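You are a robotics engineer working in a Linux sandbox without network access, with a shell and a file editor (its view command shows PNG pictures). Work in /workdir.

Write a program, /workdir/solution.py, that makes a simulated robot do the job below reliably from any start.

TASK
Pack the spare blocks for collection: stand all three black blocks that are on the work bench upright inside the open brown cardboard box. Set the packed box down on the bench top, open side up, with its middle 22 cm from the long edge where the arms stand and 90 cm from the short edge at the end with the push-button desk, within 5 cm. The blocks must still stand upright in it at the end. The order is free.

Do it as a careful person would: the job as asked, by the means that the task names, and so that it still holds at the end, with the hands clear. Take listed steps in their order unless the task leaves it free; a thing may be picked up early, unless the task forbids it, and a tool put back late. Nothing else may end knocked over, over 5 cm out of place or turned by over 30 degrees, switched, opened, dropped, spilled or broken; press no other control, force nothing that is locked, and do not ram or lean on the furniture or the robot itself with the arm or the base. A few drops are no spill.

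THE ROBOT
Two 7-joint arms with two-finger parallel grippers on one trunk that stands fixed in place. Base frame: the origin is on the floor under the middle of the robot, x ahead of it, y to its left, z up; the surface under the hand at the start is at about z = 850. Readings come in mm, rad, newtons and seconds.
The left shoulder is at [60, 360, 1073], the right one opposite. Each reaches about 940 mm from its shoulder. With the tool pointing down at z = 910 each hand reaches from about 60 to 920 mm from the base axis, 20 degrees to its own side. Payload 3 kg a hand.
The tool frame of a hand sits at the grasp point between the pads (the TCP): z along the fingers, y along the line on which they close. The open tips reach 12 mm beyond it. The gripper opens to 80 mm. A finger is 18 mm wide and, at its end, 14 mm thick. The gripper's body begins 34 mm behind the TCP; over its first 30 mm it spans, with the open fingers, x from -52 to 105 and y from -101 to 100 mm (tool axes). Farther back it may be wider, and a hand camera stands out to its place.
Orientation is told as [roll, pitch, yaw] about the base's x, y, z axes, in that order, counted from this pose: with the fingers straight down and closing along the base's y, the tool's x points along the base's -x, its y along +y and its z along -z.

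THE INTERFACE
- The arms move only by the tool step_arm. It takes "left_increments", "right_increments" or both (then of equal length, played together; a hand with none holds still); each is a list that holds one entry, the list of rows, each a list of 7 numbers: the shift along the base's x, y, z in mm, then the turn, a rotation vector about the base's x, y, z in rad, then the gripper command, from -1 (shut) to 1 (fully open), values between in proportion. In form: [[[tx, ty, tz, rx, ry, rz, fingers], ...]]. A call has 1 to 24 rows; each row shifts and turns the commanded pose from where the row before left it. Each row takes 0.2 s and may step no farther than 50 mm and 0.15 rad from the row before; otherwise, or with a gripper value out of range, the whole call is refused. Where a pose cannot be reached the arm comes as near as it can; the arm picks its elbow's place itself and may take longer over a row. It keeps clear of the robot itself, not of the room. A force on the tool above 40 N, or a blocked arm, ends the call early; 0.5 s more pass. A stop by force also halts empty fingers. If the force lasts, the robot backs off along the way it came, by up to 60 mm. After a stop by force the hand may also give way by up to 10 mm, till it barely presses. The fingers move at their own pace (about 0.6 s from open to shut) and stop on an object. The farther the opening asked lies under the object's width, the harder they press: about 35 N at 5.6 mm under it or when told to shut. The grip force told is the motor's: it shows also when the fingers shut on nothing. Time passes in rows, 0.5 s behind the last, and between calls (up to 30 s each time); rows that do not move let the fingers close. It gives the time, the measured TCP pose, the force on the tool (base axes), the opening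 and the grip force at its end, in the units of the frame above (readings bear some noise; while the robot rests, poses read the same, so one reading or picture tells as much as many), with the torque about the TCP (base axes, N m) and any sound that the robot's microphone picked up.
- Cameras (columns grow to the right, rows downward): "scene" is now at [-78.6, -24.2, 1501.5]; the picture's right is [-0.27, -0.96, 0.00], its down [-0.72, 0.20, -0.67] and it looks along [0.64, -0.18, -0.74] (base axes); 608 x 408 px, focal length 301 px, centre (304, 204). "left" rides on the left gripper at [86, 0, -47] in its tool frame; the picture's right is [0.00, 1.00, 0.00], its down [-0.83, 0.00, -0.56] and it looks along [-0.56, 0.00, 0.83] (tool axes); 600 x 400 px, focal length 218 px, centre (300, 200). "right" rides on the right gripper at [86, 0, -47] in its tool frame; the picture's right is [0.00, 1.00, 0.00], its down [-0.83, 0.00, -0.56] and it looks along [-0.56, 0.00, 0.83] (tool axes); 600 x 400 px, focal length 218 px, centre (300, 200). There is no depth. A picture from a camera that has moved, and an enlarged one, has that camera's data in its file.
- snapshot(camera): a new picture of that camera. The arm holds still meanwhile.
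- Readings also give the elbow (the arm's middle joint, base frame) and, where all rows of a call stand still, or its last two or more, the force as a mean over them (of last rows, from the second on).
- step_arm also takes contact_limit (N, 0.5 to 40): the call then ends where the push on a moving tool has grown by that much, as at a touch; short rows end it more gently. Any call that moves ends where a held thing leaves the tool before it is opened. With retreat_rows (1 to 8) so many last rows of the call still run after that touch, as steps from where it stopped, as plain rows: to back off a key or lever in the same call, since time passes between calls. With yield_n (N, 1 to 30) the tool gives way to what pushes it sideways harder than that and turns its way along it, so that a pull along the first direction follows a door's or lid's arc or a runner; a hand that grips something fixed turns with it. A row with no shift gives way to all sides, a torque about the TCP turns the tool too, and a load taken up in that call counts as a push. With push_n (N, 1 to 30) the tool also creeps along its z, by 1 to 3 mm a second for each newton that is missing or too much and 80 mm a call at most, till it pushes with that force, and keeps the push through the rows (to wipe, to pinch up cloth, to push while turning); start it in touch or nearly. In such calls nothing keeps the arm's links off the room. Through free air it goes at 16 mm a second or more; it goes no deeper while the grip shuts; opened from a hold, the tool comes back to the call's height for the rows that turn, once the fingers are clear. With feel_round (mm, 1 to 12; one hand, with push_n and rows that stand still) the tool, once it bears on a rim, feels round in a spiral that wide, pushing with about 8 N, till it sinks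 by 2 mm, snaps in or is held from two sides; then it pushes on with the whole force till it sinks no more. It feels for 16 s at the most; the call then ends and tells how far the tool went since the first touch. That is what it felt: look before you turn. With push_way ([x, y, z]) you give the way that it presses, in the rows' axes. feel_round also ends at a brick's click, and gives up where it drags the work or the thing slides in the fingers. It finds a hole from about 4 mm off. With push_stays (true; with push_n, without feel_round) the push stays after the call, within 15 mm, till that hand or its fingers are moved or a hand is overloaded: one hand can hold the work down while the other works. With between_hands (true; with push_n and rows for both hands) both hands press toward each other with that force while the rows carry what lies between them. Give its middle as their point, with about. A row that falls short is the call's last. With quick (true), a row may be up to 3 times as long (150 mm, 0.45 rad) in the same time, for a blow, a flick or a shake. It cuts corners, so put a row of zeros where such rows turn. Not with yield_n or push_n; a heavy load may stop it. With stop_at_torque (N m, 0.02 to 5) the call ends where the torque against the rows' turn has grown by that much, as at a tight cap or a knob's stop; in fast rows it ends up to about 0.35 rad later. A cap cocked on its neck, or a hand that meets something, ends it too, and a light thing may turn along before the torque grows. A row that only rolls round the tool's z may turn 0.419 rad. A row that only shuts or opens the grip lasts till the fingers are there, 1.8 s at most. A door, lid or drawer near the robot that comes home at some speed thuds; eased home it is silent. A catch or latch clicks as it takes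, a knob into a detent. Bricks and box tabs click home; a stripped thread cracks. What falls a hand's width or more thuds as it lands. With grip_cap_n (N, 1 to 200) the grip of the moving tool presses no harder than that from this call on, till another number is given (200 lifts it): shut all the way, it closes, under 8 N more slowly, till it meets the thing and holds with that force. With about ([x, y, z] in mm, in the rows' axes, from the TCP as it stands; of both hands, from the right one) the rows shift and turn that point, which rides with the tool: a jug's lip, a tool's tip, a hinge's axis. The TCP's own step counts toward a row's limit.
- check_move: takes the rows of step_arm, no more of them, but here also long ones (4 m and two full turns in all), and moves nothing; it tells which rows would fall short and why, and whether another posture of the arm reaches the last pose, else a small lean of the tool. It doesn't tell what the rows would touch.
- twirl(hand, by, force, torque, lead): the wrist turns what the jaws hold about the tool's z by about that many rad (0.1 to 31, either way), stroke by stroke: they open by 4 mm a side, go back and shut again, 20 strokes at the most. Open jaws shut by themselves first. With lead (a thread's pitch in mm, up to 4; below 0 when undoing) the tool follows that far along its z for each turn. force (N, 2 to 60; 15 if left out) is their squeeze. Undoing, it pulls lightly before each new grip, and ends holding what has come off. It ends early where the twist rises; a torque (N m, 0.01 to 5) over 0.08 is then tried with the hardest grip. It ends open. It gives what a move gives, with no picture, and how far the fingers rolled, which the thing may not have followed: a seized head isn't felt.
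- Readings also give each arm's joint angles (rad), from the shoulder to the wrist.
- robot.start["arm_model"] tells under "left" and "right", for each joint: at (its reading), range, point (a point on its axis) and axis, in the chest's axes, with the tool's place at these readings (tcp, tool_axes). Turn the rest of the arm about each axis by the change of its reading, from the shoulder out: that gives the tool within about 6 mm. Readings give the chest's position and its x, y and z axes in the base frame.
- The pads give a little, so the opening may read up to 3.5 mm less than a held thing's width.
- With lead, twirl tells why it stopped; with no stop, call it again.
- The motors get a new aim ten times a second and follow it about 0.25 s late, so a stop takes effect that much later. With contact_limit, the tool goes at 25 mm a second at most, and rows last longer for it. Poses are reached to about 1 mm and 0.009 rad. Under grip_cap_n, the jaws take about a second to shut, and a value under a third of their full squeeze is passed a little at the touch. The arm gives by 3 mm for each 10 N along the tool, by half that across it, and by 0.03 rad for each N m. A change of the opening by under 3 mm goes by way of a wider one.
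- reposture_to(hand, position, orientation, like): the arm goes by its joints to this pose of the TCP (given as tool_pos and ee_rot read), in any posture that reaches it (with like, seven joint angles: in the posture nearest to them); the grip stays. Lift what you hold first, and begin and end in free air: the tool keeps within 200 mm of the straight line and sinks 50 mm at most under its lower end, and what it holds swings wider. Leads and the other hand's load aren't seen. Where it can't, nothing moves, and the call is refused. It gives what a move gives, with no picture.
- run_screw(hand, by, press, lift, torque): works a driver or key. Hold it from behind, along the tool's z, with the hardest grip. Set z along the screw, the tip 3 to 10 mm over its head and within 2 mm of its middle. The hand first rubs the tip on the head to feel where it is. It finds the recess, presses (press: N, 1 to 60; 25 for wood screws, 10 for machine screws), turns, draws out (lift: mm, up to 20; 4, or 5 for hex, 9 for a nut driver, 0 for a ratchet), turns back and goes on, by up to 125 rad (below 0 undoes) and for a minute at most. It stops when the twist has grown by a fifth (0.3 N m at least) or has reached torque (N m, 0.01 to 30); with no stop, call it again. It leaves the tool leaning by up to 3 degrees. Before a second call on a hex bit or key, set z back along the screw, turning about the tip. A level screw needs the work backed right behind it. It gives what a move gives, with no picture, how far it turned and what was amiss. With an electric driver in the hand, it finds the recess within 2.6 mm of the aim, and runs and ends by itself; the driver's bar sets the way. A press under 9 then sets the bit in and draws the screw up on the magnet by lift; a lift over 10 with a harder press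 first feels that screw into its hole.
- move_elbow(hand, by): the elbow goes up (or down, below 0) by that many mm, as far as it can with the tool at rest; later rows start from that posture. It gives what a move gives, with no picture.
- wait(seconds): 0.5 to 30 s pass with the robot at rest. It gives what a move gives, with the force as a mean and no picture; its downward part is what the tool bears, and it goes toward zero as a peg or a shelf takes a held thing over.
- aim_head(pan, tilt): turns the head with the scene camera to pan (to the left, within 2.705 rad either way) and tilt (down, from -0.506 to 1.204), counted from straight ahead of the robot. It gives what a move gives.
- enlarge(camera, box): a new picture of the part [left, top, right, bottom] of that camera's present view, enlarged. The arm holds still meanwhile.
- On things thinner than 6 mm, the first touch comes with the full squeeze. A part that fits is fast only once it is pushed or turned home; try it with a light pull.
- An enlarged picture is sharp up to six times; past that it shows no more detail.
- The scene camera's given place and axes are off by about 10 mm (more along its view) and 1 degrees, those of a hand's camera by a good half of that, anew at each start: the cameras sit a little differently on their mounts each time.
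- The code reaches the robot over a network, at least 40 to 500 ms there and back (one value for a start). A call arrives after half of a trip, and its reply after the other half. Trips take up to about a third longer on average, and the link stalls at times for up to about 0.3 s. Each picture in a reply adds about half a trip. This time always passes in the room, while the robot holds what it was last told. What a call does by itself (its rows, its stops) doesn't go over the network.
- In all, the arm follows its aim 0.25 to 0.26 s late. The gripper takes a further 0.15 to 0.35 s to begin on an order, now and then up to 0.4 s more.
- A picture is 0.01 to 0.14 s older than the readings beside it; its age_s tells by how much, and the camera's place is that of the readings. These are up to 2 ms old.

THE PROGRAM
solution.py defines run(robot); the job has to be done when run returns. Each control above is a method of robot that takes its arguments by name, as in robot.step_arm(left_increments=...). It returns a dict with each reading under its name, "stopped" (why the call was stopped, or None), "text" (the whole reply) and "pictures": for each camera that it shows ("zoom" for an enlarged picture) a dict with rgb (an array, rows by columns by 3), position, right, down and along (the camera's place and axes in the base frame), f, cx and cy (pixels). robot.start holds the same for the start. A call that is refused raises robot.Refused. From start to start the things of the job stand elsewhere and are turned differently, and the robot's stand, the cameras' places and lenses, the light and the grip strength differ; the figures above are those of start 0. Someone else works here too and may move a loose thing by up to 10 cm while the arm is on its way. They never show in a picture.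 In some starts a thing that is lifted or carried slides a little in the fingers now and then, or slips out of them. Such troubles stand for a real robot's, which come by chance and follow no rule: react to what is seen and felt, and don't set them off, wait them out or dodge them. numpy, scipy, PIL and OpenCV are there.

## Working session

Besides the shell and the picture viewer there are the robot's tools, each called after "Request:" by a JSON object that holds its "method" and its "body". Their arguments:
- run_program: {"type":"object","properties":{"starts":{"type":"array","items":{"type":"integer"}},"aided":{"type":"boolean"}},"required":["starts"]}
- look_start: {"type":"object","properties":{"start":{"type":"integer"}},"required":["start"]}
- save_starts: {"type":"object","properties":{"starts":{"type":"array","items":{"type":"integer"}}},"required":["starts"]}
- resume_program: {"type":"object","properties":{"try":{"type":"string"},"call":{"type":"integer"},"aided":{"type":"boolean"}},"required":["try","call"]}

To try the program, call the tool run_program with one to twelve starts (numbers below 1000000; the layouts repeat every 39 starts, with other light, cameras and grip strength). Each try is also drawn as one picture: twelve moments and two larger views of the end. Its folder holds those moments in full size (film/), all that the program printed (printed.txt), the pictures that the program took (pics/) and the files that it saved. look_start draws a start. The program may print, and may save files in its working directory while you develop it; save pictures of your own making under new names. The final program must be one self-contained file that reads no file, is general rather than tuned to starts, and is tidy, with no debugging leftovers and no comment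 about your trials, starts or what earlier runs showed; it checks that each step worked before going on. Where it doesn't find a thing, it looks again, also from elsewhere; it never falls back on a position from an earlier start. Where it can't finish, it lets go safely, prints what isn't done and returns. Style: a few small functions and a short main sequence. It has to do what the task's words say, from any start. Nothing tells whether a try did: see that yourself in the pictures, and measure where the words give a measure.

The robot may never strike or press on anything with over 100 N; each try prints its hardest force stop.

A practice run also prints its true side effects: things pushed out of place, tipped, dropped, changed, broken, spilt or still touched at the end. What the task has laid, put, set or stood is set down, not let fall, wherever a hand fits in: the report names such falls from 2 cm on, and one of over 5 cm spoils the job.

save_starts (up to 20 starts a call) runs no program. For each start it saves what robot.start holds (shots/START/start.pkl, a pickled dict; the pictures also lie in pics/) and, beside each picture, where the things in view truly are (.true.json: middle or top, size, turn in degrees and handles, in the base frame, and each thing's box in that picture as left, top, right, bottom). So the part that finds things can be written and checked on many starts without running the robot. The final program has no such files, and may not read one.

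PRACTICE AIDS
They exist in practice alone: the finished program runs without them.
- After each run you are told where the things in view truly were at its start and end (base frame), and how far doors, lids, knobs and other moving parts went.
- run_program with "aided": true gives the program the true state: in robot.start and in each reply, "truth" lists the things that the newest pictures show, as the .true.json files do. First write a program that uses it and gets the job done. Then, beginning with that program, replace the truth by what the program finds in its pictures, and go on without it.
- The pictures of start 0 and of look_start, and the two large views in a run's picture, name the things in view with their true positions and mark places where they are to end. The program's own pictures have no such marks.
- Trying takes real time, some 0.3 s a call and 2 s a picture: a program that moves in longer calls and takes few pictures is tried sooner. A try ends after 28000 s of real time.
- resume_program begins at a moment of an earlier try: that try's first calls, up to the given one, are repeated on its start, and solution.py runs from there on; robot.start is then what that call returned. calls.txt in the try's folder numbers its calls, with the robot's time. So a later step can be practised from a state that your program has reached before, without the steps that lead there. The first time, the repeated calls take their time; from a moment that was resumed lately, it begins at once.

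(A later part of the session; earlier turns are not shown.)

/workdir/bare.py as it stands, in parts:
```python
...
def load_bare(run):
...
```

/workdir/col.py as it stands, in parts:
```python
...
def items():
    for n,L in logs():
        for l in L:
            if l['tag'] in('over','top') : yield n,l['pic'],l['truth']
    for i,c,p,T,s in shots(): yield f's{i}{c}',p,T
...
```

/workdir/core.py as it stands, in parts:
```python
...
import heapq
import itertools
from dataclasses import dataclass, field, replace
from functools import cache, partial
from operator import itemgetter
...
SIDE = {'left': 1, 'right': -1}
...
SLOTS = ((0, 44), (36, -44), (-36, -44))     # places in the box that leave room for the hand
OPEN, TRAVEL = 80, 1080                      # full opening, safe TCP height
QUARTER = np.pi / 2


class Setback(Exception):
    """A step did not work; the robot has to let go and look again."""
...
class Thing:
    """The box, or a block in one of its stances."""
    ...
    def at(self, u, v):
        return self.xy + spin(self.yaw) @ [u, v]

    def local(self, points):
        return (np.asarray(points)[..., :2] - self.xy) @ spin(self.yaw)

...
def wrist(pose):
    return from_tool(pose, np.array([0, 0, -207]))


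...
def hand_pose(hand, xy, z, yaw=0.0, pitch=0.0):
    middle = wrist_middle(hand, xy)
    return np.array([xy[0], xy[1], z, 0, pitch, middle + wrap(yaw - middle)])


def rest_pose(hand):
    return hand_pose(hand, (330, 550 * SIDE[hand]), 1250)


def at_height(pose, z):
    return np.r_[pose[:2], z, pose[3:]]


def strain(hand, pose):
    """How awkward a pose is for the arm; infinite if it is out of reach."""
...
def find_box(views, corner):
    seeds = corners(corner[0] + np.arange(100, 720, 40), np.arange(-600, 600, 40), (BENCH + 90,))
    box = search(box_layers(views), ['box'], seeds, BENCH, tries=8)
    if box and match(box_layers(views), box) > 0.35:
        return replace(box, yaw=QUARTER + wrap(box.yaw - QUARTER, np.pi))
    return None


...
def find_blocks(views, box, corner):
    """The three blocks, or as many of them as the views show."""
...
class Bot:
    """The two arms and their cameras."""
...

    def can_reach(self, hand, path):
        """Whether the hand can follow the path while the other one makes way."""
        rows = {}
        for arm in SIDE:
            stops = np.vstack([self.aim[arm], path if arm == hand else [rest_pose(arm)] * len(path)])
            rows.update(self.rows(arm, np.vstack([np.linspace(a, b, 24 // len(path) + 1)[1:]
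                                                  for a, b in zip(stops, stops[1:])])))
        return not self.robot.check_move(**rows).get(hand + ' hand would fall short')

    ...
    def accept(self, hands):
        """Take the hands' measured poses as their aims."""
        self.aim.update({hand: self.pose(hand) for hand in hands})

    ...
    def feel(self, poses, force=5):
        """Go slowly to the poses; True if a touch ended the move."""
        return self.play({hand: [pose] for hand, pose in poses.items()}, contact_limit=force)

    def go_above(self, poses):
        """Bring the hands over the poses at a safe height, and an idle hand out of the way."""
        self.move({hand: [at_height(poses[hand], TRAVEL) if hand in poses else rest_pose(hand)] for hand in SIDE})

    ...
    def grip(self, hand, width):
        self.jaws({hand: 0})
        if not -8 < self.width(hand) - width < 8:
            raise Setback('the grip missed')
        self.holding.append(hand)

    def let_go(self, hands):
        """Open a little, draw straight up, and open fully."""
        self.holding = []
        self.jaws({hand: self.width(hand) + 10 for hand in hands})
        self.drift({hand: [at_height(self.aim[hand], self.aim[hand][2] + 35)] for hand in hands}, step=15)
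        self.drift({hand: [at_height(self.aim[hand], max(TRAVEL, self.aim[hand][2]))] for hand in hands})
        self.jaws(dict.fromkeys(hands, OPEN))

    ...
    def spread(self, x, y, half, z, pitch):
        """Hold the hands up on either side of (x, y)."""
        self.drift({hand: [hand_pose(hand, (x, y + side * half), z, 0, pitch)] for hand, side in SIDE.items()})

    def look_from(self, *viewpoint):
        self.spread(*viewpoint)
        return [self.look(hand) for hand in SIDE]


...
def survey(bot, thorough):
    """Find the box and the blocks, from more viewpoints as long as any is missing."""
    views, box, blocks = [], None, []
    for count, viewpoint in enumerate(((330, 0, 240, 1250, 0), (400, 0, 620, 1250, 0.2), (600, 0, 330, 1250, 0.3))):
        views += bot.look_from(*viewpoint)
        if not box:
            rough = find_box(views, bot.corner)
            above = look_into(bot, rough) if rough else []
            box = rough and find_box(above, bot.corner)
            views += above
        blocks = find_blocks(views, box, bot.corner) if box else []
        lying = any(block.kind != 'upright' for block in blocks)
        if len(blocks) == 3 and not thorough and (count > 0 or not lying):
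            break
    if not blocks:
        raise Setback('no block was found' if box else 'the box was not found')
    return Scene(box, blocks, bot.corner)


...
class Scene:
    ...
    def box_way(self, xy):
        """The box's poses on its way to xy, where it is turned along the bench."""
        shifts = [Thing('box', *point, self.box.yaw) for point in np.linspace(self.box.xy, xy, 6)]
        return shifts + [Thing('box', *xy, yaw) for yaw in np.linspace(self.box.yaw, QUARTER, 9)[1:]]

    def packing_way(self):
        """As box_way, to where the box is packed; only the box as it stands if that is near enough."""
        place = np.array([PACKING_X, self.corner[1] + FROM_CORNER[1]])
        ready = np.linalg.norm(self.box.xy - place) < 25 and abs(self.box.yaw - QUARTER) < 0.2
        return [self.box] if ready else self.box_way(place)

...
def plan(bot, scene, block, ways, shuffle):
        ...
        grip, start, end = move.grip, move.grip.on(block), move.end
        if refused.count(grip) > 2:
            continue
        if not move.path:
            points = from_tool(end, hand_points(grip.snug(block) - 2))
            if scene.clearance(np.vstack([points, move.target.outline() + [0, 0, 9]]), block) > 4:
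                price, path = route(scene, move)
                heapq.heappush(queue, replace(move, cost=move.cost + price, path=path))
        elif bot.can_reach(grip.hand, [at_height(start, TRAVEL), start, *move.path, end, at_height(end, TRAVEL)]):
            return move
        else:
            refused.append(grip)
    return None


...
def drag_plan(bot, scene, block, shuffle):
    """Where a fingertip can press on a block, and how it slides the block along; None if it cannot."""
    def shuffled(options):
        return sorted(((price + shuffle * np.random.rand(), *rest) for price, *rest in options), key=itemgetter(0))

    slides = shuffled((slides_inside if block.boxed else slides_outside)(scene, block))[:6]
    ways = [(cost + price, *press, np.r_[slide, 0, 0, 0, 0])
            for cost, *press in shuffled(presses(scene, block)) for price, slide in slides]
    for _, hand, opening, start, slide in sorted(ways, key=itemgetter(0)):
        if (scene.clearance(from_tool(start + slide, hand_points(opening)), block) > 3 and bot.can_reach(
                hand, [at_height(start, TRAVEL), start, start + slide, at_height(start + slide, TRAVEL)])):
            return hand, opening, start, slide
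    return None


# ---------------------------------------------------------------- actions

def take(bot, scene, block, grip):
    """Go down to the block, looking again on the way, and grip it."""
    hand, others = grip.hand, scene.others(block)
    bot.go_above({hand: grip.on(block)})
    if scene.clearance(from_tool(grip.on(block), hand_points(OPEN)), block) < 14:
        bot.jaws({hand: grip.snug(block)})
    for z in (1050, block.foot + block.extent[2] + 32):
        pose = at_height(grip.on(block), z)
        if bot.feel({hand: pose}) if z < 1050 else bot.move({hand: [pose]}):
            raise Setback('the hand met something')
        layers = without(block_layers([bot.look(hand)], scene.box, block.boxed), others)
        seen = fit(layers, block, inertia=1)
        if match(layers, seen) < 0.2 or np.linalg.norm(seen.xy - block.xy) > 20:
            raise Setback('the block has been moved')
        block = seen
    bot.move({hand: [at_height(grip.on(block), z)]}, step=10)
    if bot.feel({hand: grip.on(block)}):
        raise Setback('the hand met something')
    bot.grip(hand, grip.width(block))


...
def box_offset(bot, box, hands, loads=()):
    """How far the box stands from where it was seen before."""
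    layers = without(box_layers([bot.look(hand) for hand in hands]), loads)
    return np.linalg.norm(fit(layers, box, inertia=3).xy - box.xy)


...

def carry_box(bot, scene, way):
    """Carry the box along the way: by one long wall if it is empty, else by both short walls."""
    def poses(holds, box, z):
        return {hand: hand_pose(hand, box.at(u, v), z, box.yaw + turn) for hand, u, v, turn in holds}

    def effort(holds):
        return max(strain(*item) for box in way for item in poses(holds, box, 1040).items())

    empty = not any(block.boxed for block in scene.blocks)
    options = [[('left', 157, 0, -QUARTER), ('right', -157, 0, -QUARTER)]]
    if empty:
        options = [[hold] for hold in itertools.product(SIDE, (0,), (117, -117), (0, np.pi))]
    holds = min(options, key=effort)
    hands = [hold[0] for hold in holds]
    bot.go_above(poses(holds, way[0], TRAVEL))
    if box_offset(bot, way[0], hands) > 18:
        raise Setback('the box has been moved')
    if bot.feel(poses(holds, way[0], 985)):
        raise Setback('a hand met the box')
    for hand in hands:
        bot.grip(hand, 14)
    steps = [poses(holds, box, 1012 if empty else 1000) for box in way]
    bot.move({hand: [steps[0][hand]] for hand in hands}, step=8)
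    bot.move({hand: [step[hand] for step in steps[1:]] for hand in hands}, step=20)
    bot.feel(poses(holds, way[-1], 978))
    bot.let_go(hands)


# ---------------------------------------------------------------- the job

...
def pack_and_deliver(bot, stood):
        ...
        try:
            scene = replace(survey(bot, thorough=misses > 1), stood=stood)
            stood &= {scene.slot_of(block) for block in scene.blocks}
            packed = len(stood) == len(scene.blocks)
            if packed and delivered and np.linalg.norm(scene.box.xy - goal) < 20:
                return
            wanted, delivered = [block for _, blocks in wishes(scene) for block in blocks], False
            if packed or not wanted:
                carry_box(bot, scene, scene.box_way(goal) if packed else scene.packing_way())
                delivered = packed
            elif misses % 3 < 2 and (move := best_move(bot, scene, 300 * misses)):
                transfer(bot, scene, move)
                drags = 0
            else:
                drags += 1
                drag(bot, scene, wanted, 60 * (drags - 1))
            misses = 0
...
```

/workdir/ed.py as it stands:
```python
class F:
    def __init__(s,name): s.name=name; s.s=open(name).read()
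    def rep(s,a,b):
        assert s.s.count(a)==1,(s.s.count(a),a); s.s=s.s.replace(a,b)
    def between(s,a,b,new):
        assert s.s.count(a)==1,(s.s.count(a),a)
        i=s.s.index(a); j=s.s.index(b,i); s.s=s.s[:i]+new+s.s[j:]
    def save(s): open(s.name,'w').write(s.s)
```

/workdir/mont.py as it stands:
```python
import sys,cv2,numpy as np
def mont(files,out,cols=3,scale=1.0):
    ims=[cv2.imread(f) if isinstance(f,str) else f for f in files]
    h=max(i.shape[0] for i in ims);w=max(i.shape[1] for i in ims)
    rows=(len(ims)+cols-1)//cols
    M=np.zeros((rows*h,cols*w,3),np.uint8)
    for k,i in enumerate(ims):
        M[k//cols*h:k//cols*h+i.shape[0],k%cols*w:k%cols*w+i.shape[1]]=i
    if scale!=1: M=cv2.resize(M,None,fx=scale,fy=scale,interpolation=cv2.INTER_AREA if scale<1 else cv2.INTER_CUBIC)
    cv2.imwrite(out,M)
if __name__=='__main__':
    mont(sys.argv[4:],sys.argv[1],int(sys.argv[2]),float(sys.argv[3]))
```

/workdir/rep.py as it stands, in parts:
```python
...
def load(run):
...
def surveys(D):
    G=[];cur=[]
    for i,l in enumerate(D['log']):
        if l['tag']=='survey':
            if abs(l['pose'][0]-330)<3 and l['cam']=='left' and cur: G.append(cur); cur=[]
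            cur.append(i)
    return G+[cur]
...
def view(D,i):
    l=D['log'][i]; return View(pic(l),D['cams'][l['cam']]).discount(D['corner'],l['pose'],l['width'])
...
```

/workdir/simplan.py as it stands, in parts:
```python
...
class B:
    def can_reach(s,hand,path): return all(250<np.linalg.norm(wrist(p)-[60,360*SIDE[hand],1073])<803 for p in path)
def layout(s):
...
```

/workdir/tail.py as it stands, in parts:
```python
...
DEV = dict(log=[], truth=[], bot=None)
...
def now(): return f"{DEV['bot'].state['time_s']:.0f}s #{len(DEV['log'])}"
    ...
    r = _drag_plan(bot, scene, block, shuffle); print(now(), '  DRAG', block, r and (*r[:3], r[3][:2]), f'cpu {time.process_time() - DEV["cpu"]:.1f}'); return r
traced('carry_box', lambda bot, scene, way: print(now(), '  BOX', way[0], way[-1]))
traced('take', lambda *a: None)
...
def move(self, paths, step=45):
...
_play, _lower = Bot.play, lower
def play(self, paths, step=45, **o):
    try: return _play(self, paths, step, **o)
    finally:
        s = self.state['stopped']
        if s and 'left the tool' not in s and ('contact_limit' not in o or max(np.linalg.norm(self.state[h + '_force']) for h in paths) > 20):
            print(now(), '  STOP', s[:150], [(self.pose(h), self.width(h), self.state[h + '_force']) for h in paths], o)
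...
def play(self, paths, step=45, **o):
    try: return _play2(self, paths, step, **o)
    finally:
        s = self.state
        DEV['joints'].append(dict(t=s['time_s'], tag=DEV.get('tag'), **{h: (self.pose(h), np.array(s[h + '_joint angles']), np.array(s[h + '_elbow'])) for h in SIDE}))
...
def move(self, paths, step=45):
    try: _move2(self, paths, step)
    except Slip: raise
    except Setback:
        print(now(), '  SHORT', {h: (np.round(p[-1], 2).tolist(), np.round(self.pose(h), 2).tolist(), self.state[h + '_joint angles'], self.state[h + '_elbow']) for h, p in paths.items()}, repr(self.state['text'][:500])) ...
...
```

```bash
cd /workdir; cat > mv.py <<'E'
import glob,pickle,numpy as np,sys
# true jumps of things that the robot was not handling
for f in sorted(glob.glob('runs/0[2-9]*/log.pkl')):
    try: L=pickle.load(open(f,'rb'))['log']
    except Exception as e: continue
    last=None; prev=None; blocks=[]; out=[]
    for i,l in enumerate(L):
        for t in l['truth']:
            if t['name']=='open cardboard box':
                p=np.array(t['centre'][:2])
                if last is not None and np.linalg.norm(p-last)>15 and 'box_offset' not in [x['tag'] for x in L[prev:i]]: out.append(f"box #{i} {l['tag']} {last}->{p}")
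                last,prev=p,i
    for i in range(1,len(L)):
        a,b=L[i-1],L[i]
        if b['tag'] in('take','cal','survey') and a['tag'] in ('take','cal','survey') and not (a['tag']=='take' and b['tag']=='survey'):
            A=[np.array(t['centre']) for t in a['truth'] if t['name']=='black block']; B=[np.array(t['centre']) for t in b['truth'] if t['name']=='black block']
            gone=[p for p in A if min([np.linalg.norm(p-q) for q in B],default=0)>10]; new=[q for q in B if min([np.linalg.norm(p-q) for p in A],default=0)>10]
            for p in gone:
                for q in new:
                    if np.linalg.norm(p-q)<105: out.append(f"block #{i} {a['tag']}>{b['tag']} {p}->{q}")
    if out: print(f,out[:4])
E
python mv.py 2>&1 | cut -c1-330
```

```text
runs/020_start18/log.pkl ['box #35 survey [575. -40.]->[575. -24.]', 'block #47 survey>survey [567.  65. 874.]->[581. -26. 874.]']
runs/020_start6/log.pkl ['box #48 survey [577. -50.]->[577. -30.]', 'block #75 survey>survey [ 587. -104.  874.]->[580. -30. 874.]', 'block #109 take>take [473. 528. 868.]->[538. 455. 868.]', 'block #119 survey>survey [ 546. -369.  868.]->[ 504. -392.  868.]']
runs/020_start7/log.pkl ['block #95 survey>survey [ 561. -259.  898.]->[ 578. -267.  898.]']
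runs/027_start13/log.pkl ['block #66 survey>survey [ 448. -611.  898.]->[ 499. -612.  898.]', 'block #79 survey>survey [ 457. -330.  868.]->[ 456. -429.  868.]']
runs/030_start16/log.pkl ['block #80 survey>survey [606. -83. 904.]->[591. -68. 904.]', 'block #80 survey>survey [606. -83. 904.]->[ 517. -107.  874.]', 'block #80 survey>survey [ 527. -110.  874.]->[591. -68. 904.]', 'block #80 survey>survey [ 527. -110.  874.]->[ 517. -107.  874.]']
```

```bash
cd /workdir; cat bare.py; ls runs/037_start36/pics | wc -l; ls runs/037_start36/pics | tr '\n' ' ' | cut -c1-1500; awk '{printf "%s:%s:%s ", $1,$2,substr($4,1,3)}' runs/037_start36/calls.txt
```

```text
# load a run made without the harness into the same form as log.pkl
import json,glob
from rep import *
def load_bare(run):
    log=[]
    for f in sorted(glob.glob(f'runs/{run}/pics/*.json'),key=lambda f:int(f.split('/')[-1].split('_')[0])):
        n,cam=f.split('/')[-1][:-5].split('_')[:2]
        if int(n)==0: continue
        J={k:np.array(v) if isinstance(v,list) else v for k,v in json.load(open(f)).items()}
        rgb=cv2.imread(f[:-4]+'png')[:,:,::-1]
        A=np.c_[J['right'],J['down'],J['along']]; B=np.c_[[0,1,0],[-0.8309,0,-0.5565],[-0.5565,0,0.8309]]
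        R=A@B.T; p=J['position']-R@[86,0,-47]
        pose=np.r_[p,Rotation.from_matrix(R*[-1,1,-1]).as_euler('xyz')]
        log.append(dict(n=int(n),cam=cam,pic=dict(J,rgb=cv2.imencode('.png',rgb)[1]),pose=pose,width=80,truth=[],tag='cal' if len(log)<8 else 'survey' if pose[2]>1180 else 'take'))
    D=dict(log=log,cams={})
    strip = lattice((380, 520), (-800, 800), (BENCH, BENCH))
    for h in SIDE:
        L=[l for l in log if l['cam']==h and l['tag']=='cal']; taken=[pic(l) for l in L]
        views=[View(p,Camera()) for p in taken]
        colours = np.hstack([[v.sample(v.colour[..., i], strip) for i in range(3)] for v in views])
        c=Camera(np.median(colours[:, colours.any(axis=0)], axis=1), mount_turn(taken)); c.shift=mount_shift(taken,L[-1]['pose'],c); D['cams'][h]=c
    D['corner']=bench_corner([View(p,D['cams']['right']) for p in taken[2:]])
    return D
if __name__=='__main__':
    import sys
    D=load_bare(sys.argv[1]); print(D['cams'],D['corner']); G=surveys(D)
    for k in map(int,sys.argv[2:]):
        g=G[k]; V=[view(D,i) for i in g]; box=find_box(V[2:5],D['corner'])
        print(k,g,box,find_blocks(V,box,D['corner']),[(l['cam'],l['pose']) for l in D['log'][g[-1]+1:g[-1]+3]],flush=True)
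236
000_left.json 000_left.png 000_right.json 000_right.png 000_scene.json 000_scene.png 002_left.json 002_left.png 003_right.json 003_right.png 006_left.json 006_left.png 007_right.json 007_right.png 009_left.json 009_left.png 010_right.json 010_right.png 012_left.json 012_left.png 013_right.json 013_right.png 016_left.json 016_left.png 017_right.json 017_right.png 019_left.json 019_left.png 020_right.json 020_right.png 023_left.json 023_left.png 030_right.json 030_right.png 033_right.json 033_right.png 047_left.json 047_left.png 048_right.json 048_right.png 050_left.json 050_left.png 051_right.json 051_right.png 054_left.json 054_left.png 060_left.json 060_left.png 063_left.json 063_left.png 077_left.json 077_left.png 078_right.json 078_right.png 080_left.json 080_left.png 081_right.json 081_right.png 084_left.json 084_left.png 089_left.json 089_left.png 091_left.json 091_left.png 105_left.json 105_left.png 106_right.json 106_right.png 109_left.json 109_left.png 110_right.json 110_right.png 112_left.json 112_left.png 115_left.json 115_left.png 128_left.json 128_left.png 129_right.json 129_right.png 131_left.json 131_left.png 133_right.json 133_right.png 135_left.json 135_left.png 142_left.json 142_left.png 144_left.json 144_left.png 150_left.json 150_left.png 152_left.json 152_left.png 154_left.json 154_left.png 164_left.json 164_left.png 165_right.json 165_right.png 167_left.json 167_left.png 168_right.json 168_right.png 170_left.json 170_left.png 176_right.json 176_right.png 
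1:3.0:ste 2:3.2:sna 3:3.4:sna 4:5.5:ste 5:5.7:sna 6:5.9:sna 7:7.6:ste 8:7.8:sna 9:8.0:sna 10:9.7:ste 11:9.8:sna 12:10.1:sna 13:15.3:ste 14:15.5:sna 15:15.7:sna 16:19.0:ste 17:19.2:sna 18:19.4:sna 19:21.5:ste 20:21.7:sna 21:25.2:che 22:26.1:che 23:26.6:che 24:30.4:ste 25:31.7:ste 26:31.9:sna 27:35.8:ste 28:35.9:sna 29:37.2:ste 30:40.4:ste 31:42.0:ste 32:43.9:ste 33:45.8:ste 34:47.3:ste 35:49.0:ste 36:50.6:ste 37:51.9:ste 38:54.3:ste 39:54.5:sna 40:54.7:sna 41:58.1:ste 42:58.3:sna 43:58.5:sna 44:60.6:ste 45:60.7:sna 46:64.4:che 47:64.9:che 48:68.2:ste 49:69.5:ste 50:69.6:sna 51:73.5:ste 52:73.6:sna 53:75.0:ste 54:78.0:ste 55:79.7:ste 56:82.0:ste 57:83.8:ste 58:85.1:ste 59:86.8:ste 60:88.4:ste 61:89.9:ste 62:92.5:ste 63:92.7:sna 64:92.9:sna 65:96.1:ste 66:96.2:sna 67:96.5:sna 68:98.4:ste 69:98.6:sna 70:101.8:che 71:105.1:ste 72:106.3:ste 73:106.5:sna 74:110.3:ste 75:110.5:sna 76:111.9:ste 77:114.9:ste 78:116.6:ste 79:119.4:ste 80:121.3:ste 81:122.5:ste 82:124.2:ste 83:125.8:ste 84:127.1:ste 85:129.6:ste 86:129.7:sna 87:129.9:sna 88:133.4:ste 89:133.6:sna 90:133.8:sna 91:135.8:ste 92:136.0:sna 93:142.4:ste 94:142.5:sna 95:147.3:ste 96:148.8:ste 97:150.6:ste 98:154.3:ste 99:155.2:ste 100:156.5:ste 101:158.1:ste 102:159.4:ste 103:161.1:ste 104:164.5:ste 105:164.7:sna 106:164.9:sna 107:167.8:ste 108:168.0:sna 109:168.2:sna 110:170.2:ste 111:170.3:sna 112:173.6:che 113:173.9:che 114:174.1:che 115:177.0:ste 116:178.3:ste 117:178.4:sna 118:182.2:ste 119:182.4:sna 120:183.8:ste 121:186.8:ste 122:188.8:ste 123:190.3:ste 124:190.5:sna 125:192.6:ste 126:192.8:sna 127:195.7:ste 128:195.8:sna 129:197.6:ste 130:203.2:ste 131:204.4:ste 132:206.1:ste 133:207.7:ste 134:209.0:ste 135:211.6:ste 136:211.8:sna 137:212.0:sna 138:214.9:ste 139:215.0:sna 140:215.3:sna 141:217.4:ste 142:217.5:sna 143:220.9:che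 144:221.2:che 145:225.0:ste 146:226.3:ste 147:226.4:sna 148:230.2:ste 149:230.4:sna 150:231.8:ste 151:234.8:ste 152:236.8:ste 153:238.2:ste 154:238.4:sna 155:240.5:ste 156:240.7:sna 157:243.3:ste 158:245.0:ste 159:246.7:ste 160:247.9:ste 161:249.8:ste 162:252.7:ste 163:252.8:sna 164:253.1:sna 165:255.9:ste 166:256.1:sna 167:256.3:sna 168:258.4:ste 169:258.6:sna 170:266.0:ste 171:266.2:sna 172:266.4:sna 173:270.3:che 174:272.3:ste 175:273.6:ste 176:273.7:sna 177:277.5:ste 178:277.7:sna 179:279.0:ste 180:282.1:ste 181:283.5:ste 182:289.0:ste 183:290.1:ste 184:290.2:sna 185:292.4:ste 186:292.5:sna 187:295.3:ste 188:295.4:sna 189:297.2:ste 190:302.9:ste 191:304.2:ste 192:305.8:ste 193:307.5:ste 194:308.8:ste 195:314.2:ste 196:315.3:ste 197:315.5:sna 198:315.7:sna 199:318.6:ste 200:318.8:sna 201:319.0:sna 202:321.1:ste 203:321.3:sna 204:328.9:ste 205:329.1:sna 206:329.3:sna 207:333.6:che 208:336.8:ste 209:337.7:ste 210:338.9:ste 211:339.1:sna 212:345.3:ste 213:345.4:sna 214:346.8:ste 215:349.5:ste 216:351.3:ste 217:353.5:ste 218:354.8:ste 219:356.8:ste 220:357.9:ste 221:359.5:ste 222:361.4:ste 223:362.2:ste 224:365.7:ste 225:365.8:sna 226:366.1:sna 227:368.9:ste 228:369.1:sna 229:369.3:sna 230:371.2:ste 231:371.4:sna 232:378.9:ste 233:379.0:sna 234:379.2:sna 235:383.8:che 236:387.5:ste 237:388.3:ste 238:389.6:ste 239:389.7:sna 240:396.0:ste 241:396.1:sna 242:397.1:ste 243:398.8:ste 244:400.4:ste 245:401.3:ste 246:404.9:ste 247:405.1:sna 248:405.3:sna 249:408.1:ste 250:408.2:sna 251:408.5:sna 252:410.4:ste 253:410.6:sna 254:418.9:ste 255:419.0:sna 256:419.2:sna 257:424.2:che 258:427.8:ste 259:428.7:ste 260:429.9:ste 261:430.1:sna 262:436.3:ste 263:436.5:sna 264:437.8:ste 265:440.6:ste 266:442.4:ste 267:446.0:ste 268:447.4:ste 269:449.4:ste 270:450.6:ste 271:452.3:ste 272:454.0:ste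 273:454.8:ste 274:458.7:ste 275:458.9:sna 276:459.1:sna 277:462.1:ste 278:462.3:sna 279:462.5:sna 280:464.5:ste 281:464.6:sna 282:468.7:che 283:472.5:ste 284:473.7:ste 285:473.9:sna 286:477.7:ste 287:477.8:sna 288:479.2:ste 289:482.2:ste 290:483.9:ste 291:486.2:ste 292:486.3:sna 293:488.4:ste 294:488.6:sna 295:491.4:ste 296:491.5:sna 297:493.3:ste 298:498.9:ste 299:500.2:ste 300:501.9:ste 301:503.5:ste 302:504.8:ste 303:507.8:ste 304:508.0:sna 305:508.2:sna 306:511.0:ste 307:511.1:sna 308:511.4:sna 309:513.3:ste 310:513.5:sna 311:520.5:ste 312:520.7:sna 313:520.9:sna 314:525.7:ste 315:527.4:ste 316:528.9:ste 317:530.3:ste 318:532.0:ste 319:533.0:ste 320:534.2:ste 321:535.9:ste 322:537.3:ste 323:538.8:ste 324:541.3:ste 325:541.5:sna 326:541.7:sna 327:544.5:ste 328:544.6:sna 329:544.9:sna 330:547.1:ste 331:547.3:sna 
```

View /workdir/runs/037_start36/film.png

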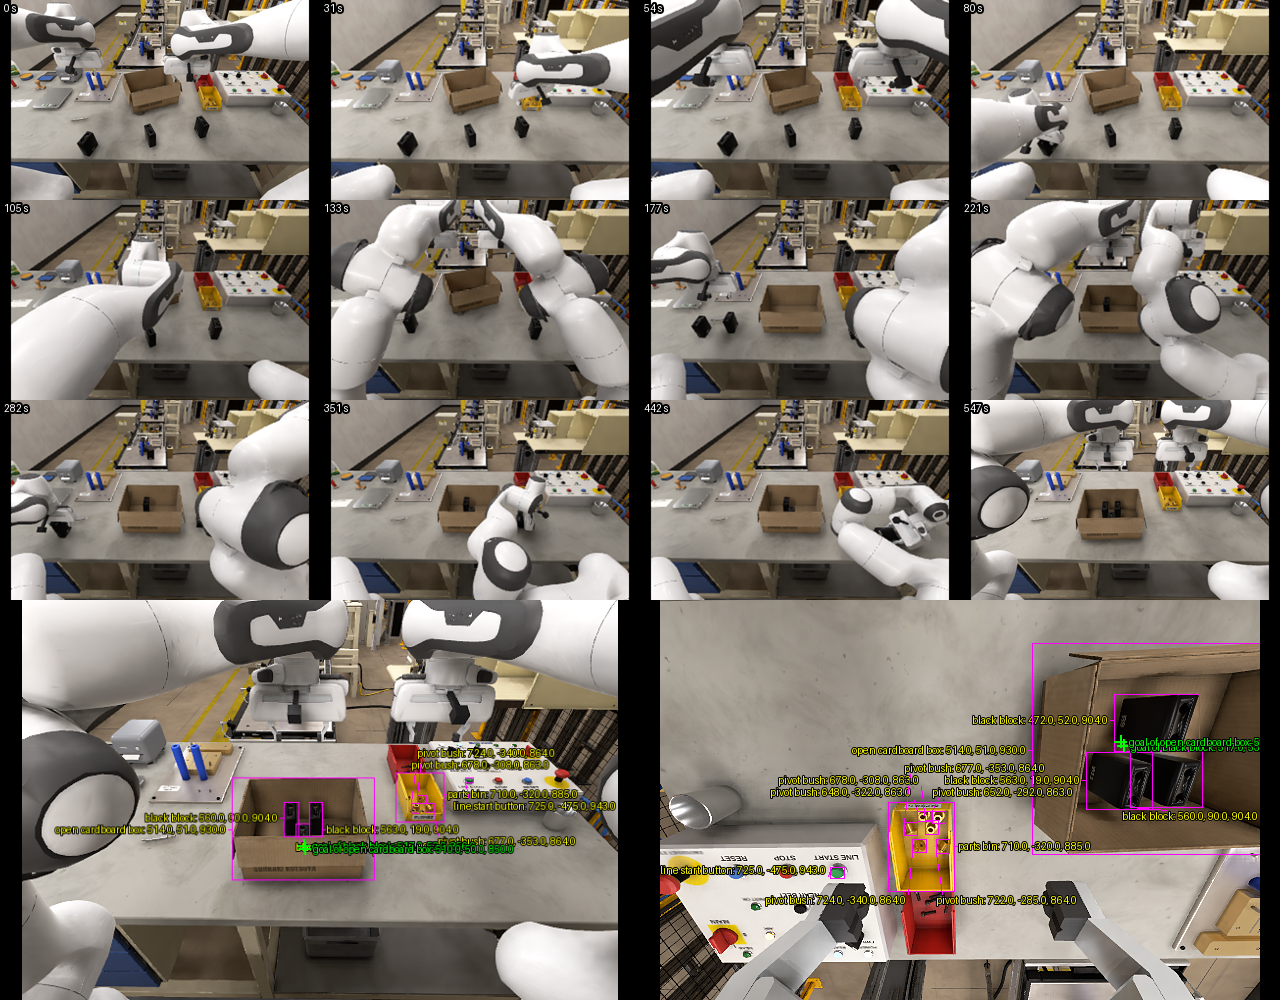

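```bash
cd /workdir; cat rep.py; cat > /tmp/r36.py <<'E'
import sys; sys.path.append('/workdir')
from bare import *
D=load_bare('037_start36'); G=surveys(D)
for k,g in enumerate(G):
    if k<6 or k>10: continue
    V=[view(D,i) for i in g]; box=find_box(V[2:5],D['corner'])
    print(k,g,box,find_blocks(V,box,D['corner']),[(l['cam'],l['pose']) for l in D['log'][g[-1]+1:g[-1]+3]],flush=True)
E
OMP_NUM_THREADS=1 python /tmp/r36.py
```

```text
import pickle, cv2, numpy as np, time, glob
import core
from core import *
from mont import mont
np.set_printoptions(suppress=True, precision=1, linewidth=200)
Thing.__repr__ = lambda s: f'<{s.kind} {s.x:.0f} {s.y:.0f} {np.degrees(s.yaw):.0f}{" in" if s.boxed else ""}>'
def load(run):
    f=glob.glob(f'runs/{run}/**/log.pkl',recursive=True)[0]
    D=pickle.load(open(f,'rb'))
    if 'cameras' in D: D['cams']={h:Camera(**c) for h,c in D['cameras'].items()}
    else:
        M=pickle.load(open('rot.pkl','rb')); D['cams']={}
        for h in SIDE:
            L=[l for l in D['log'] if l['cam']==h and l['tag']=='cal']
            c=Camera(D['white'][h],np.radians(M[run,h][:3])); c.shift=mount_shift([pic(l) for l in L],L[-1]['pose'],c); D['cams'][h]=c
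    return D
def surveys(D):
    G=[];cur=[]
    for i,l in enumerate(D['log']):
        if l['tag']=='survey':
            if abs(l['pose'][0]-330)<3 and l['cam']=='left' and cur: G.append(cur); cur=[]
            cur.append(i)
    return G+[cur]
def as_thing(t):
    h = t['foot_top_z'][1] - t['foot_top_z'][0]
    kind = 'upright' if t['tilt'] < 4 else 'flat' if abs(t['tilt'] - 90) < 4 and h < 42 else 'on edge' if abs(t['tilt'] - 90) < 4 and abs(h - 72) < 4 else None
    if kind is None or t['foot_top_z'][0]>860: return None
    return Thing(kind,*t['centre'][:2],np.radians(t['yaw']+(90 if kind=='flat' else 0)),856 if t['foot_top_z'][0]>853 else 850)
def pic(l): return dict(l['pic'],rgb=cv2.imdecode(l['pic']['rgb'],1))
def view(D,i):
    l=D['log'][i]; return View(pic(l),D['cams'][l['cam']]).discount(D['corner'],l['pose'],l['width'])
def truth(D,idx):
    T={}
    for i in idx:
        for t in D['log'][i]['truth']:
            if t['name']=='black block' and not any(k != 'box' and np.linalg.norm(np.subtract(k, t['centre'])) < 10 for k in T): T[tuple(t['centre'])]=t
            if t['name']=='open cardboard box': T.setdefault('box',t)
            if t['name']=='ship carton': T['box']=dict(t,centre=t['top'])
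    box=T.pop('box',None)
    if box: box=Thing('box',*box['centre'][:2],np.radians(box['yaw']))
    return box,list(T.values())
def draw(D,i,things=(),mask=None):
    v=view(D,i); im=pic(D['log'][i])['rgb'][:,:,::-1].copy()
    if mask is not None:
        m=getattr(v,mask) if isinstance(mask,str) else mask
        im=np.dstack([((np.clip(m,-1,1)+1)*127).astype(np.uint8)]*3).copy()
    for t in things:
        h=cv2.convexHull(np.round(16*v.project(t.outline())).astype(np.int32))
        cv2.polylines(im,[h],True,(0,0,255) if t.kind!='box' else (0,200,0),1,cv2.LINE_AA,4)
    cv2.putText(im,f"{i} {D['log'][i]['cam']} {D['log'][i]['tag']}",(5,15),0,0.5,(255,0,0),1)
    return im
6 [66, 67, 68, 69, 70, 71, 72] <box 559 52 90> [<flat 517 -247 263>, <upright 515 53 180 in>, <upright 605 88 181 in>] [('right', array([ 515. , -247.1, 1051.7,   -0. ,   -0. ,    1.4])), ('right', array([ 513.1, -251.7,  919.6,   -0. ,   -0. ,    1.4]))]
7 [75, 76, 77, 78, 79, 80, 81] <box 559 53 90> [<flat 473 -418 270>, <upright 514 53 1 in>, <upright 605 89 -0 in>] [('right', array([ 472.5, -443.6, 1051.2,   -0. ,    0.8,   -1.6])), ('right', array([ 471.7, -448.2,  918.7,   -0. ,    0.8,   -1.6]))]
8 [84, 85, 86, 87, 88, 89, 90] <box 559 53 90> [<flat 426 -444 269>, <upright 515 53 181 in>, <upright 605 89 179 in>] [('right', array([ 425.1, -469.8, 1050.5,    0. ,    0.8,   -1.6])), ('right', array([ 424.6, -474.6,  918.5,    0. ,    0.8,   -1.6]))]
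9 [93, 94, 95, 96, 97] <box 559 53 90> [<upright 426 -444 -5>, <upright 514 53 180 in>, <upright 605 88 -2 in>] [('right', array([ 426.5, -442.5, 1050.5,   -0. ,   -0. ,   -0.1])), ('right', array([ 423.5, -443.1,  978.5,   -0. ,   -0. ,    0. ]))]
10 [103, 104, 105, 106, 107] <box 559 53 90> [<upright 516 53 -0 in>, <upright 604 86 -1 in>, <upright 604 20 -2 in>] [('left', array([ 559.2,  209.8, 1081.8,    0. ,   -0. ,   -0. ])), ('right', array([ 556.1, -103.9, 1081.5,    0. ,   -0. ,   -0. ]))]
```

```bash
cd /workdir; cp core.py core_v5.py; cat > /tmp/e3.py <<'E'
import sys; sys.path.append('/workdir')
from ed import F
f=F('/workdir/core.py')
f.rep('''import itertools
from dataclasses''','''import itertools
from contextlib import suppress
from dataclasses''')
f.rep('''OPEN, TRAVEL = 80, 1080                      # full opening, safe TCP height
''','''OPEN, TRAVEL = 80, 1080                      # full opening, safe TCP height
VIEWPOINTS = ((330, 0, 240, 1250, 0), (400, 0, 620, 1250, 0.2), (600, 0, 330, 1250, 0.3))
''')
f.between('''    def can_reach(self, hand, path):''','''    def play(self''','''    def can_reach(self, paths):
        """Whether the hands can follow their paths while an idle one makes way."""
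        rows, count = {}, max(map(len, paths.values()))
        for hand in SIDE:
            stops = np.vstack([self.aim[hand], paths.get(hand, [rest_pose(hand)] * count)])
            rows.update(self.rows(hand, np.vstack([np.linspace(a, b, 24 // count + 1)[1:]
                                                   for a, b in zip(stops, stops[1:])])))
        reply = self.robot.check_move(**rows)
        return not any(reply.get(hand + ' hand would fall short') for hand in paths)

''')
f.rep('''    def look_from(self, *viewpoint):''','''    def straighten(self):
        """Hold the hands up, and give an arm whose elbow has wandered its first posture back."""
        self.spread(*VIEWPOINTS[0])
        for hand, pose in self.aim.items():
            if self.state[hand + '_elbow'][2] < 1335:
                with suppress(self.robot.Refused):
                    self.state = self.robot.reposture_to(
                        hand=hand, position=pose[:3].tolist(), orientation=pose[3:].tolist(),
                        like=self.robot.start[hand + '_joint angles'])
        self.accept(SIDE)

    def look_from(self, *viewpoint):''')
f.rep('''    for count, viewpoint in enumerate(((330, 0, 240, 1250, 0), (400, 0, 620, 1250, 0.2), (600, 0, 330, 1250, 0.3))):
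''','''    bot.straighten()
    for count, viewpoint in enumerate(VIEWPOINTS):
''')
f.rep('''bot.can_reach(grip.hand, [at_height(start, TRAVEL), start, *move.path, end, at_height(end, TRAVEL)])''',
 '''bot.can_reach({grip.hand: [at_height(start, TRAVEL), start, *move.path, end, at_height(end, TRAVEL)]})''')
f.rep('''hand, [at_height(start, TRAVEL), start, start + slide, at_height(start + slide, TRAVEL)])):''',
 '''{hand: [at_height(start, TRAVEL), start, start + slide, at_height(start + slide, TRAVEL)]})):''')
f.rep('''            return hand, opening, start, slide
    return None
''','''            return hand, opening, start, slide
    return None


def box_holds(loaded):
    """Ways to hold the box by its walls, with their prices. A loaded box is best held in both hands."""
    if loaded:
        yield -5000, [('left', 157, 0, -QUARTER), ('right', -157, 0, -QUARTER)]
    for hand, side, along, turn in itertools.product(SIDE, (1, -1), (0, 1, -1), (0, np.pi)):
        yield 800 * abs(along), [(hand, 90 * along, 117 * side, turn)]
        yield 800 * abs(along) + 300, [(hand, 157 * side, 55 * along, turn + QUARTER)]


def box_plan(bot, scene, way, shuffle):
    """The easiest paths on which the hands can carry the box along the way."""
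    options, loaded = [], any(block.boxed for block in scene.blocks)
    for price, holds in box_holds(loaded):
        paths = {hand: [hand_pose(hand, box.at(u, v), 1000 if loaded else 1012, box.yaw + turn) for box in way]
                 for hand, u, v, turn in holds}
        effort = max(strain(hand, at_height(pose, 1040)) for hand, path in paths.items() for pose in path)
        options.append((price + effort + shuffle * np.random.rand(), paths))
    for price, paths in sorted(options, key=itemgetter(0)):
        if price < np.inf and bot.can_reach({hand: [at_height(path[0], TRAVEL), *path] for hand, path in paths.items()}):
            return paths
    raise Setback('no hand can get at the box')
''')
f.between('''def carry_box(bot''','''# ---------------------------------------------------------------- the job''','''def carry_box(bot, scene, way, shuffle):
    """Grip the box by its walls, carry it along the way and set it down."""
    def poses(step, z):
        return {hand: at_height(path[step], z) for hand, path in paths.items()}

    paths = box_plan(bot, scene, way, shuffle)
    bot.go_above(poses(0, TRAVEL))
    if box_offset(bot, scene.box, paths) > 18:
        raise Setback('the box has been moved')
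    if bot.feel(poses(0, 985)):
        raise Setback('a hand met the box')
    for hand in paths:
        bot.grip(hand, 14)
    bot.move({hand: path[:1] for hand, path in paths.items()}, step=8)
    bot.move({hand: path[1:] for hand, path in paths.items()}, step=20)
    bot.feel(poses(-1, 978))
    bot.let_go(paths)


''')
f.rep('''scene.box_way(goal) if packed else scene.packing_way())''','''scene.box_way(goal) if packed else scene.packing_way(), 300 * misses)''')
f.rep('''        if price < np.inf and bot.can_reach({hand: [at_height(path[0], TRAVEL), *path] for hand, path in paths.items()}):
''','''        from_above = {hand: [at_height(path[0], TRAVEL), *path] for hand, path in paths.items()}
        if price < np.inf and bot.can_reach(from_above):
''')
f.save()
t=F('/workdir/tail.py')
t.rep("lambda bot, scene, way: print(now(), '  BOX'","lambda bot, scene, way, shuffle: print(now(), '  BOX'")
t.s+='''_box_plan, _box_holds, _can, _straighten = box_plan, box_holds, Bot.can_reach, Bot.straighten
FORCE = None
def box_holds(loaded):
    for price, holds in _box_holds(loaded):
        if FORCE and len(holds) == 1 and not loaded:
            u, v = map(abs, holds[0][1:3]); price -= 3000 * ((u, v) == FORCE)
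        if FORCE == (0, 117) and len(holds) == 2: continue
        yield price, holds
def box_plan(bot, scene, way, shuffle):
    DEV['no'] = 0; r = _box_plan(bot, scene, way, shuffle)
    print(now(), '  HOLD', {h: (way[0].local(p[0]).round(), round(p[0][5], 2)) for h, p in r.items()}, 'refused', DEV['no']); return r
def can_reach(self, paths):
    r = _can(self, paths); DEV['no'] = DEV.get('no', 0) + (not r); return r
Bot.can_reach = can_reach
def straighten(self):
    t = self.state['time_s']; _straighten(self); z = [self.state[h + '_elbow'][2] for h in SIDE]
    if min(z) < 1335 or self.state['stopped']: print(now(), '  ELBOW', z, self.state['stopped'])
    DEV['joints'].append(dict(t=self.state['time_s'], tag='STRAIGHT', **{h: (self.pose(h), np.array(self.state[h + '_joint angles']), np.array(self.state[h + '_elbow'])) for h in SIDE}))
Bot.straighten = straighten
'''
t.save()
s=F('/workdir/simplan.py')
s.rep("def can_reach(s,hand,path): return all(250<np.linalg.norm(wrist(p)-[60,360*SIDE[hand],1073])<803 for p in path)","def can_reach(s,paths): return all(250<np.linalg.norm(wrist(p)-[60,360*SIDE[hand],1073])<803 for hand,path in paths.items() for p in path)")
s.save()
E
python /tmp/e3.py; awk 'length>118 {print FILENAME":"NR": "length": "$0}' core.py; cat core.py tail.py > solution.py
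cat > /tmp/bp.py <<'E'
import sys; sys.path.append('/workdir')
from simplan import *
for x in (700,780,820,860,900,920):
  for y in (-200,-100,-50,0,80):
    line=f'{x} {y:4d}: '
    for yaw in np.radians([1,20,45,70,90,110,135,160,179]):
        sc=Scene(Thing('box',x,y,yaw),[],np.array([340,-950]),set())
        try:
            r=box_plan(B(),sc,sc.packing_way(),0); (h,p),=r.items(); u,v=sc.box.local(p[0]).round(); line+=f'{h[0]}{u:5.0f},{v:4.0f}  '
        except Setback: line+='  ----      '
    print(line)
E
OMP_NUM_THREADS=1 python /tmp/bp.py
```

```text
700 -200: r   -0,-117  r   -0, 117  r    0, 117  r    0, 117  r   -0, 117  r    0, 117  r   -0, 117  r   -0, 117  r   -0, 117  
700 -100: r   -0,-117  r    0,-117  r    0, 117  r    0, 117  r    0, 117  r    0, 117  r   -0, 117  r   -0, 117  r   -0, 117  
700  -50: r   -0,-117  l   -0, 117  l    0, 117  r    0, 117  r   -0, 117  r    0, 117  r   -0, 117  r   -0, 117  r   -0, 117  
700    0: r   -0,-117  l   -0, 117  l    0, 117  l    0, 117  l    0, 117  r    0, 117  r   -0, 117  r   -0, 117  r   -0, 117  
700   80: l    0, 117  l   -0, 117  l   -0, 117  l    0, 117  l    0, 117  l    0, 117  l   -0, 117  r   -0, 117  l    0,-117  
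780 -200: r   -0,-117  r   -0, 117  r    0, 117  r    0, 117  r   -0, 117  r    0, 117  r   -0, 117  r   -0, 117  r   -0, 117  
780 -100: r   -0,-117  r -157,  -0  r    0, 117  r    0, 117  r    0, 117  r    0, 117  r   -0, 117  r   -0, 117  r   -0, 117  
780  -50: r   -0,-117  l   -0, 117  l    0, 117  r    0, 117  r   -0, 117  r    0, 117  r   -0, 117  r   -0, 117  r   -0, 117  
780    0: l    0, 117  l   -0, 117  l    0, 117  l    0, 117  l    0, 117  r    0, 117  r   -0, 117  r   -0, 117  r   -0, 117  
780   80: l    0, 117  l   -0, 117  l   -0, 117  l    0, 117  l    0, 117  l    0, 117  l   -0, 117  l  157,  -0  l    0,-117  
820 -200: r -157,  -0  r -157,  -0  r    0, 117  r    0, 117  r   -0, 117  r    0, 117  r   -0, 117  r   -0, 117  r   -0, 117  
820 -100: r -157,  -0  r -157,  -0  r    0, 117  r    0, 117  r    0, 117  r    0, 117  r   -0, 117  r   -0, 117  r  157,  -0  
820  -50: r -157,   0  r -157,  -0  l    0, 117  r    0, 117  r   -0, 117  r    0, 117  r   -0, 117  r   -0, 117  r  157,  -0  
820    0: r -157,  -0  r -157,  -0  l    0, 117  l    0, 117  l    0, 117  r    0, 117  r   -0, 117  l  157,  -0  l  157,   0  
820   80: r -157,  -0  l   -0, 117  l   -0, 117  l    0, 117  l    0, 117  l    0, 117  l  157,   0  l  157,  -0  l  157,  -0  
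860 -200: r -157,  -0  r -157,  -0  r    0, 117  r    0, 117  r   -0, 117  r    0, 117  r   -0, 117  r  157,  -0  r  157,   0  
860 -100: r -157,  -0  r -157,  -0  r -157,  -0  r    0, 117  r    0, 117  r    0, 117  r   -0, 117  r  157,  -0  r  157,  -0  
860  -50: r -157,   0  r -157,  -0  r -157,  -0  r  -90, 117  r   -0, 117  r    0, 117  r   -0, 117  l  157,  -0  r  157,  -0  
860    0: r -157,  -0  r -157,  -0  r -157,  -0  r  -90, 117  l   90, 117  l   90, 117  l  157,   0  l  157,  -0  l  157,   0  
860   80: l -157,  -0  r -157,  -0  l   -0, 117  l    0, 117  l    0, 117  l  157,   0  l  157,   0  l  157,  -0  l  157,  -0  
900 -200: r -157,  -0  r -157,  -0  r -157,  -0  r    0, 117  r   -0, 117  r    0, 117  r   90, 117  r  157,  -0  r  157,   0  
900 -100: r -157,  -0  r -157,  -0  r -157,  -0  r  -90, 117  r  -90, 117    ----      r   90, 117  r  157,  -0  r  157,  -0  
900  -50: r -157,   0  r -157,  -0  r -157,  -0  r  -90, 117  r  -90, 117    ----      r   90, 117  r   90, 117  r  157,  -0  
900    0: r -157, -55  r -157,  -0  r -157,  55    ----        ----        ----      l  157,  55  l  157,  -0  l  157, -55  
900   80: l -157,  -0  l  -90, 117  l  -90, 117    ----      l   90, 117  l   90, 117  l  157,   0  l  157,  -0  l  157,  -0  
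920 -200: r -157,  -0  r -157,  -0  r -157,  -0  r  -90, 117  r   -0, 117  r    0, 117  r   90, 117  r  157,  -0  r  157,   0  
920 -100: r -157,  -0  r -157,  -0  r -157,  55  r  -90, 117    ----        ----      r   90, 117  r   90, 117  r  157,  -0  
920  -50: r -157, -55  r -157,  -0  r -157,  55    ----        ----        ----        ----        ----      r  157,  55  
920    0:   ----        ----        ----        ----        ----        ----        ----        ----        ----      
920   80: l -157,  -0  l -157,  55  l  -90, 117    ----        ----      l   90, 117  l  157,  55  l  157,  -0  l  157,  -0  
```

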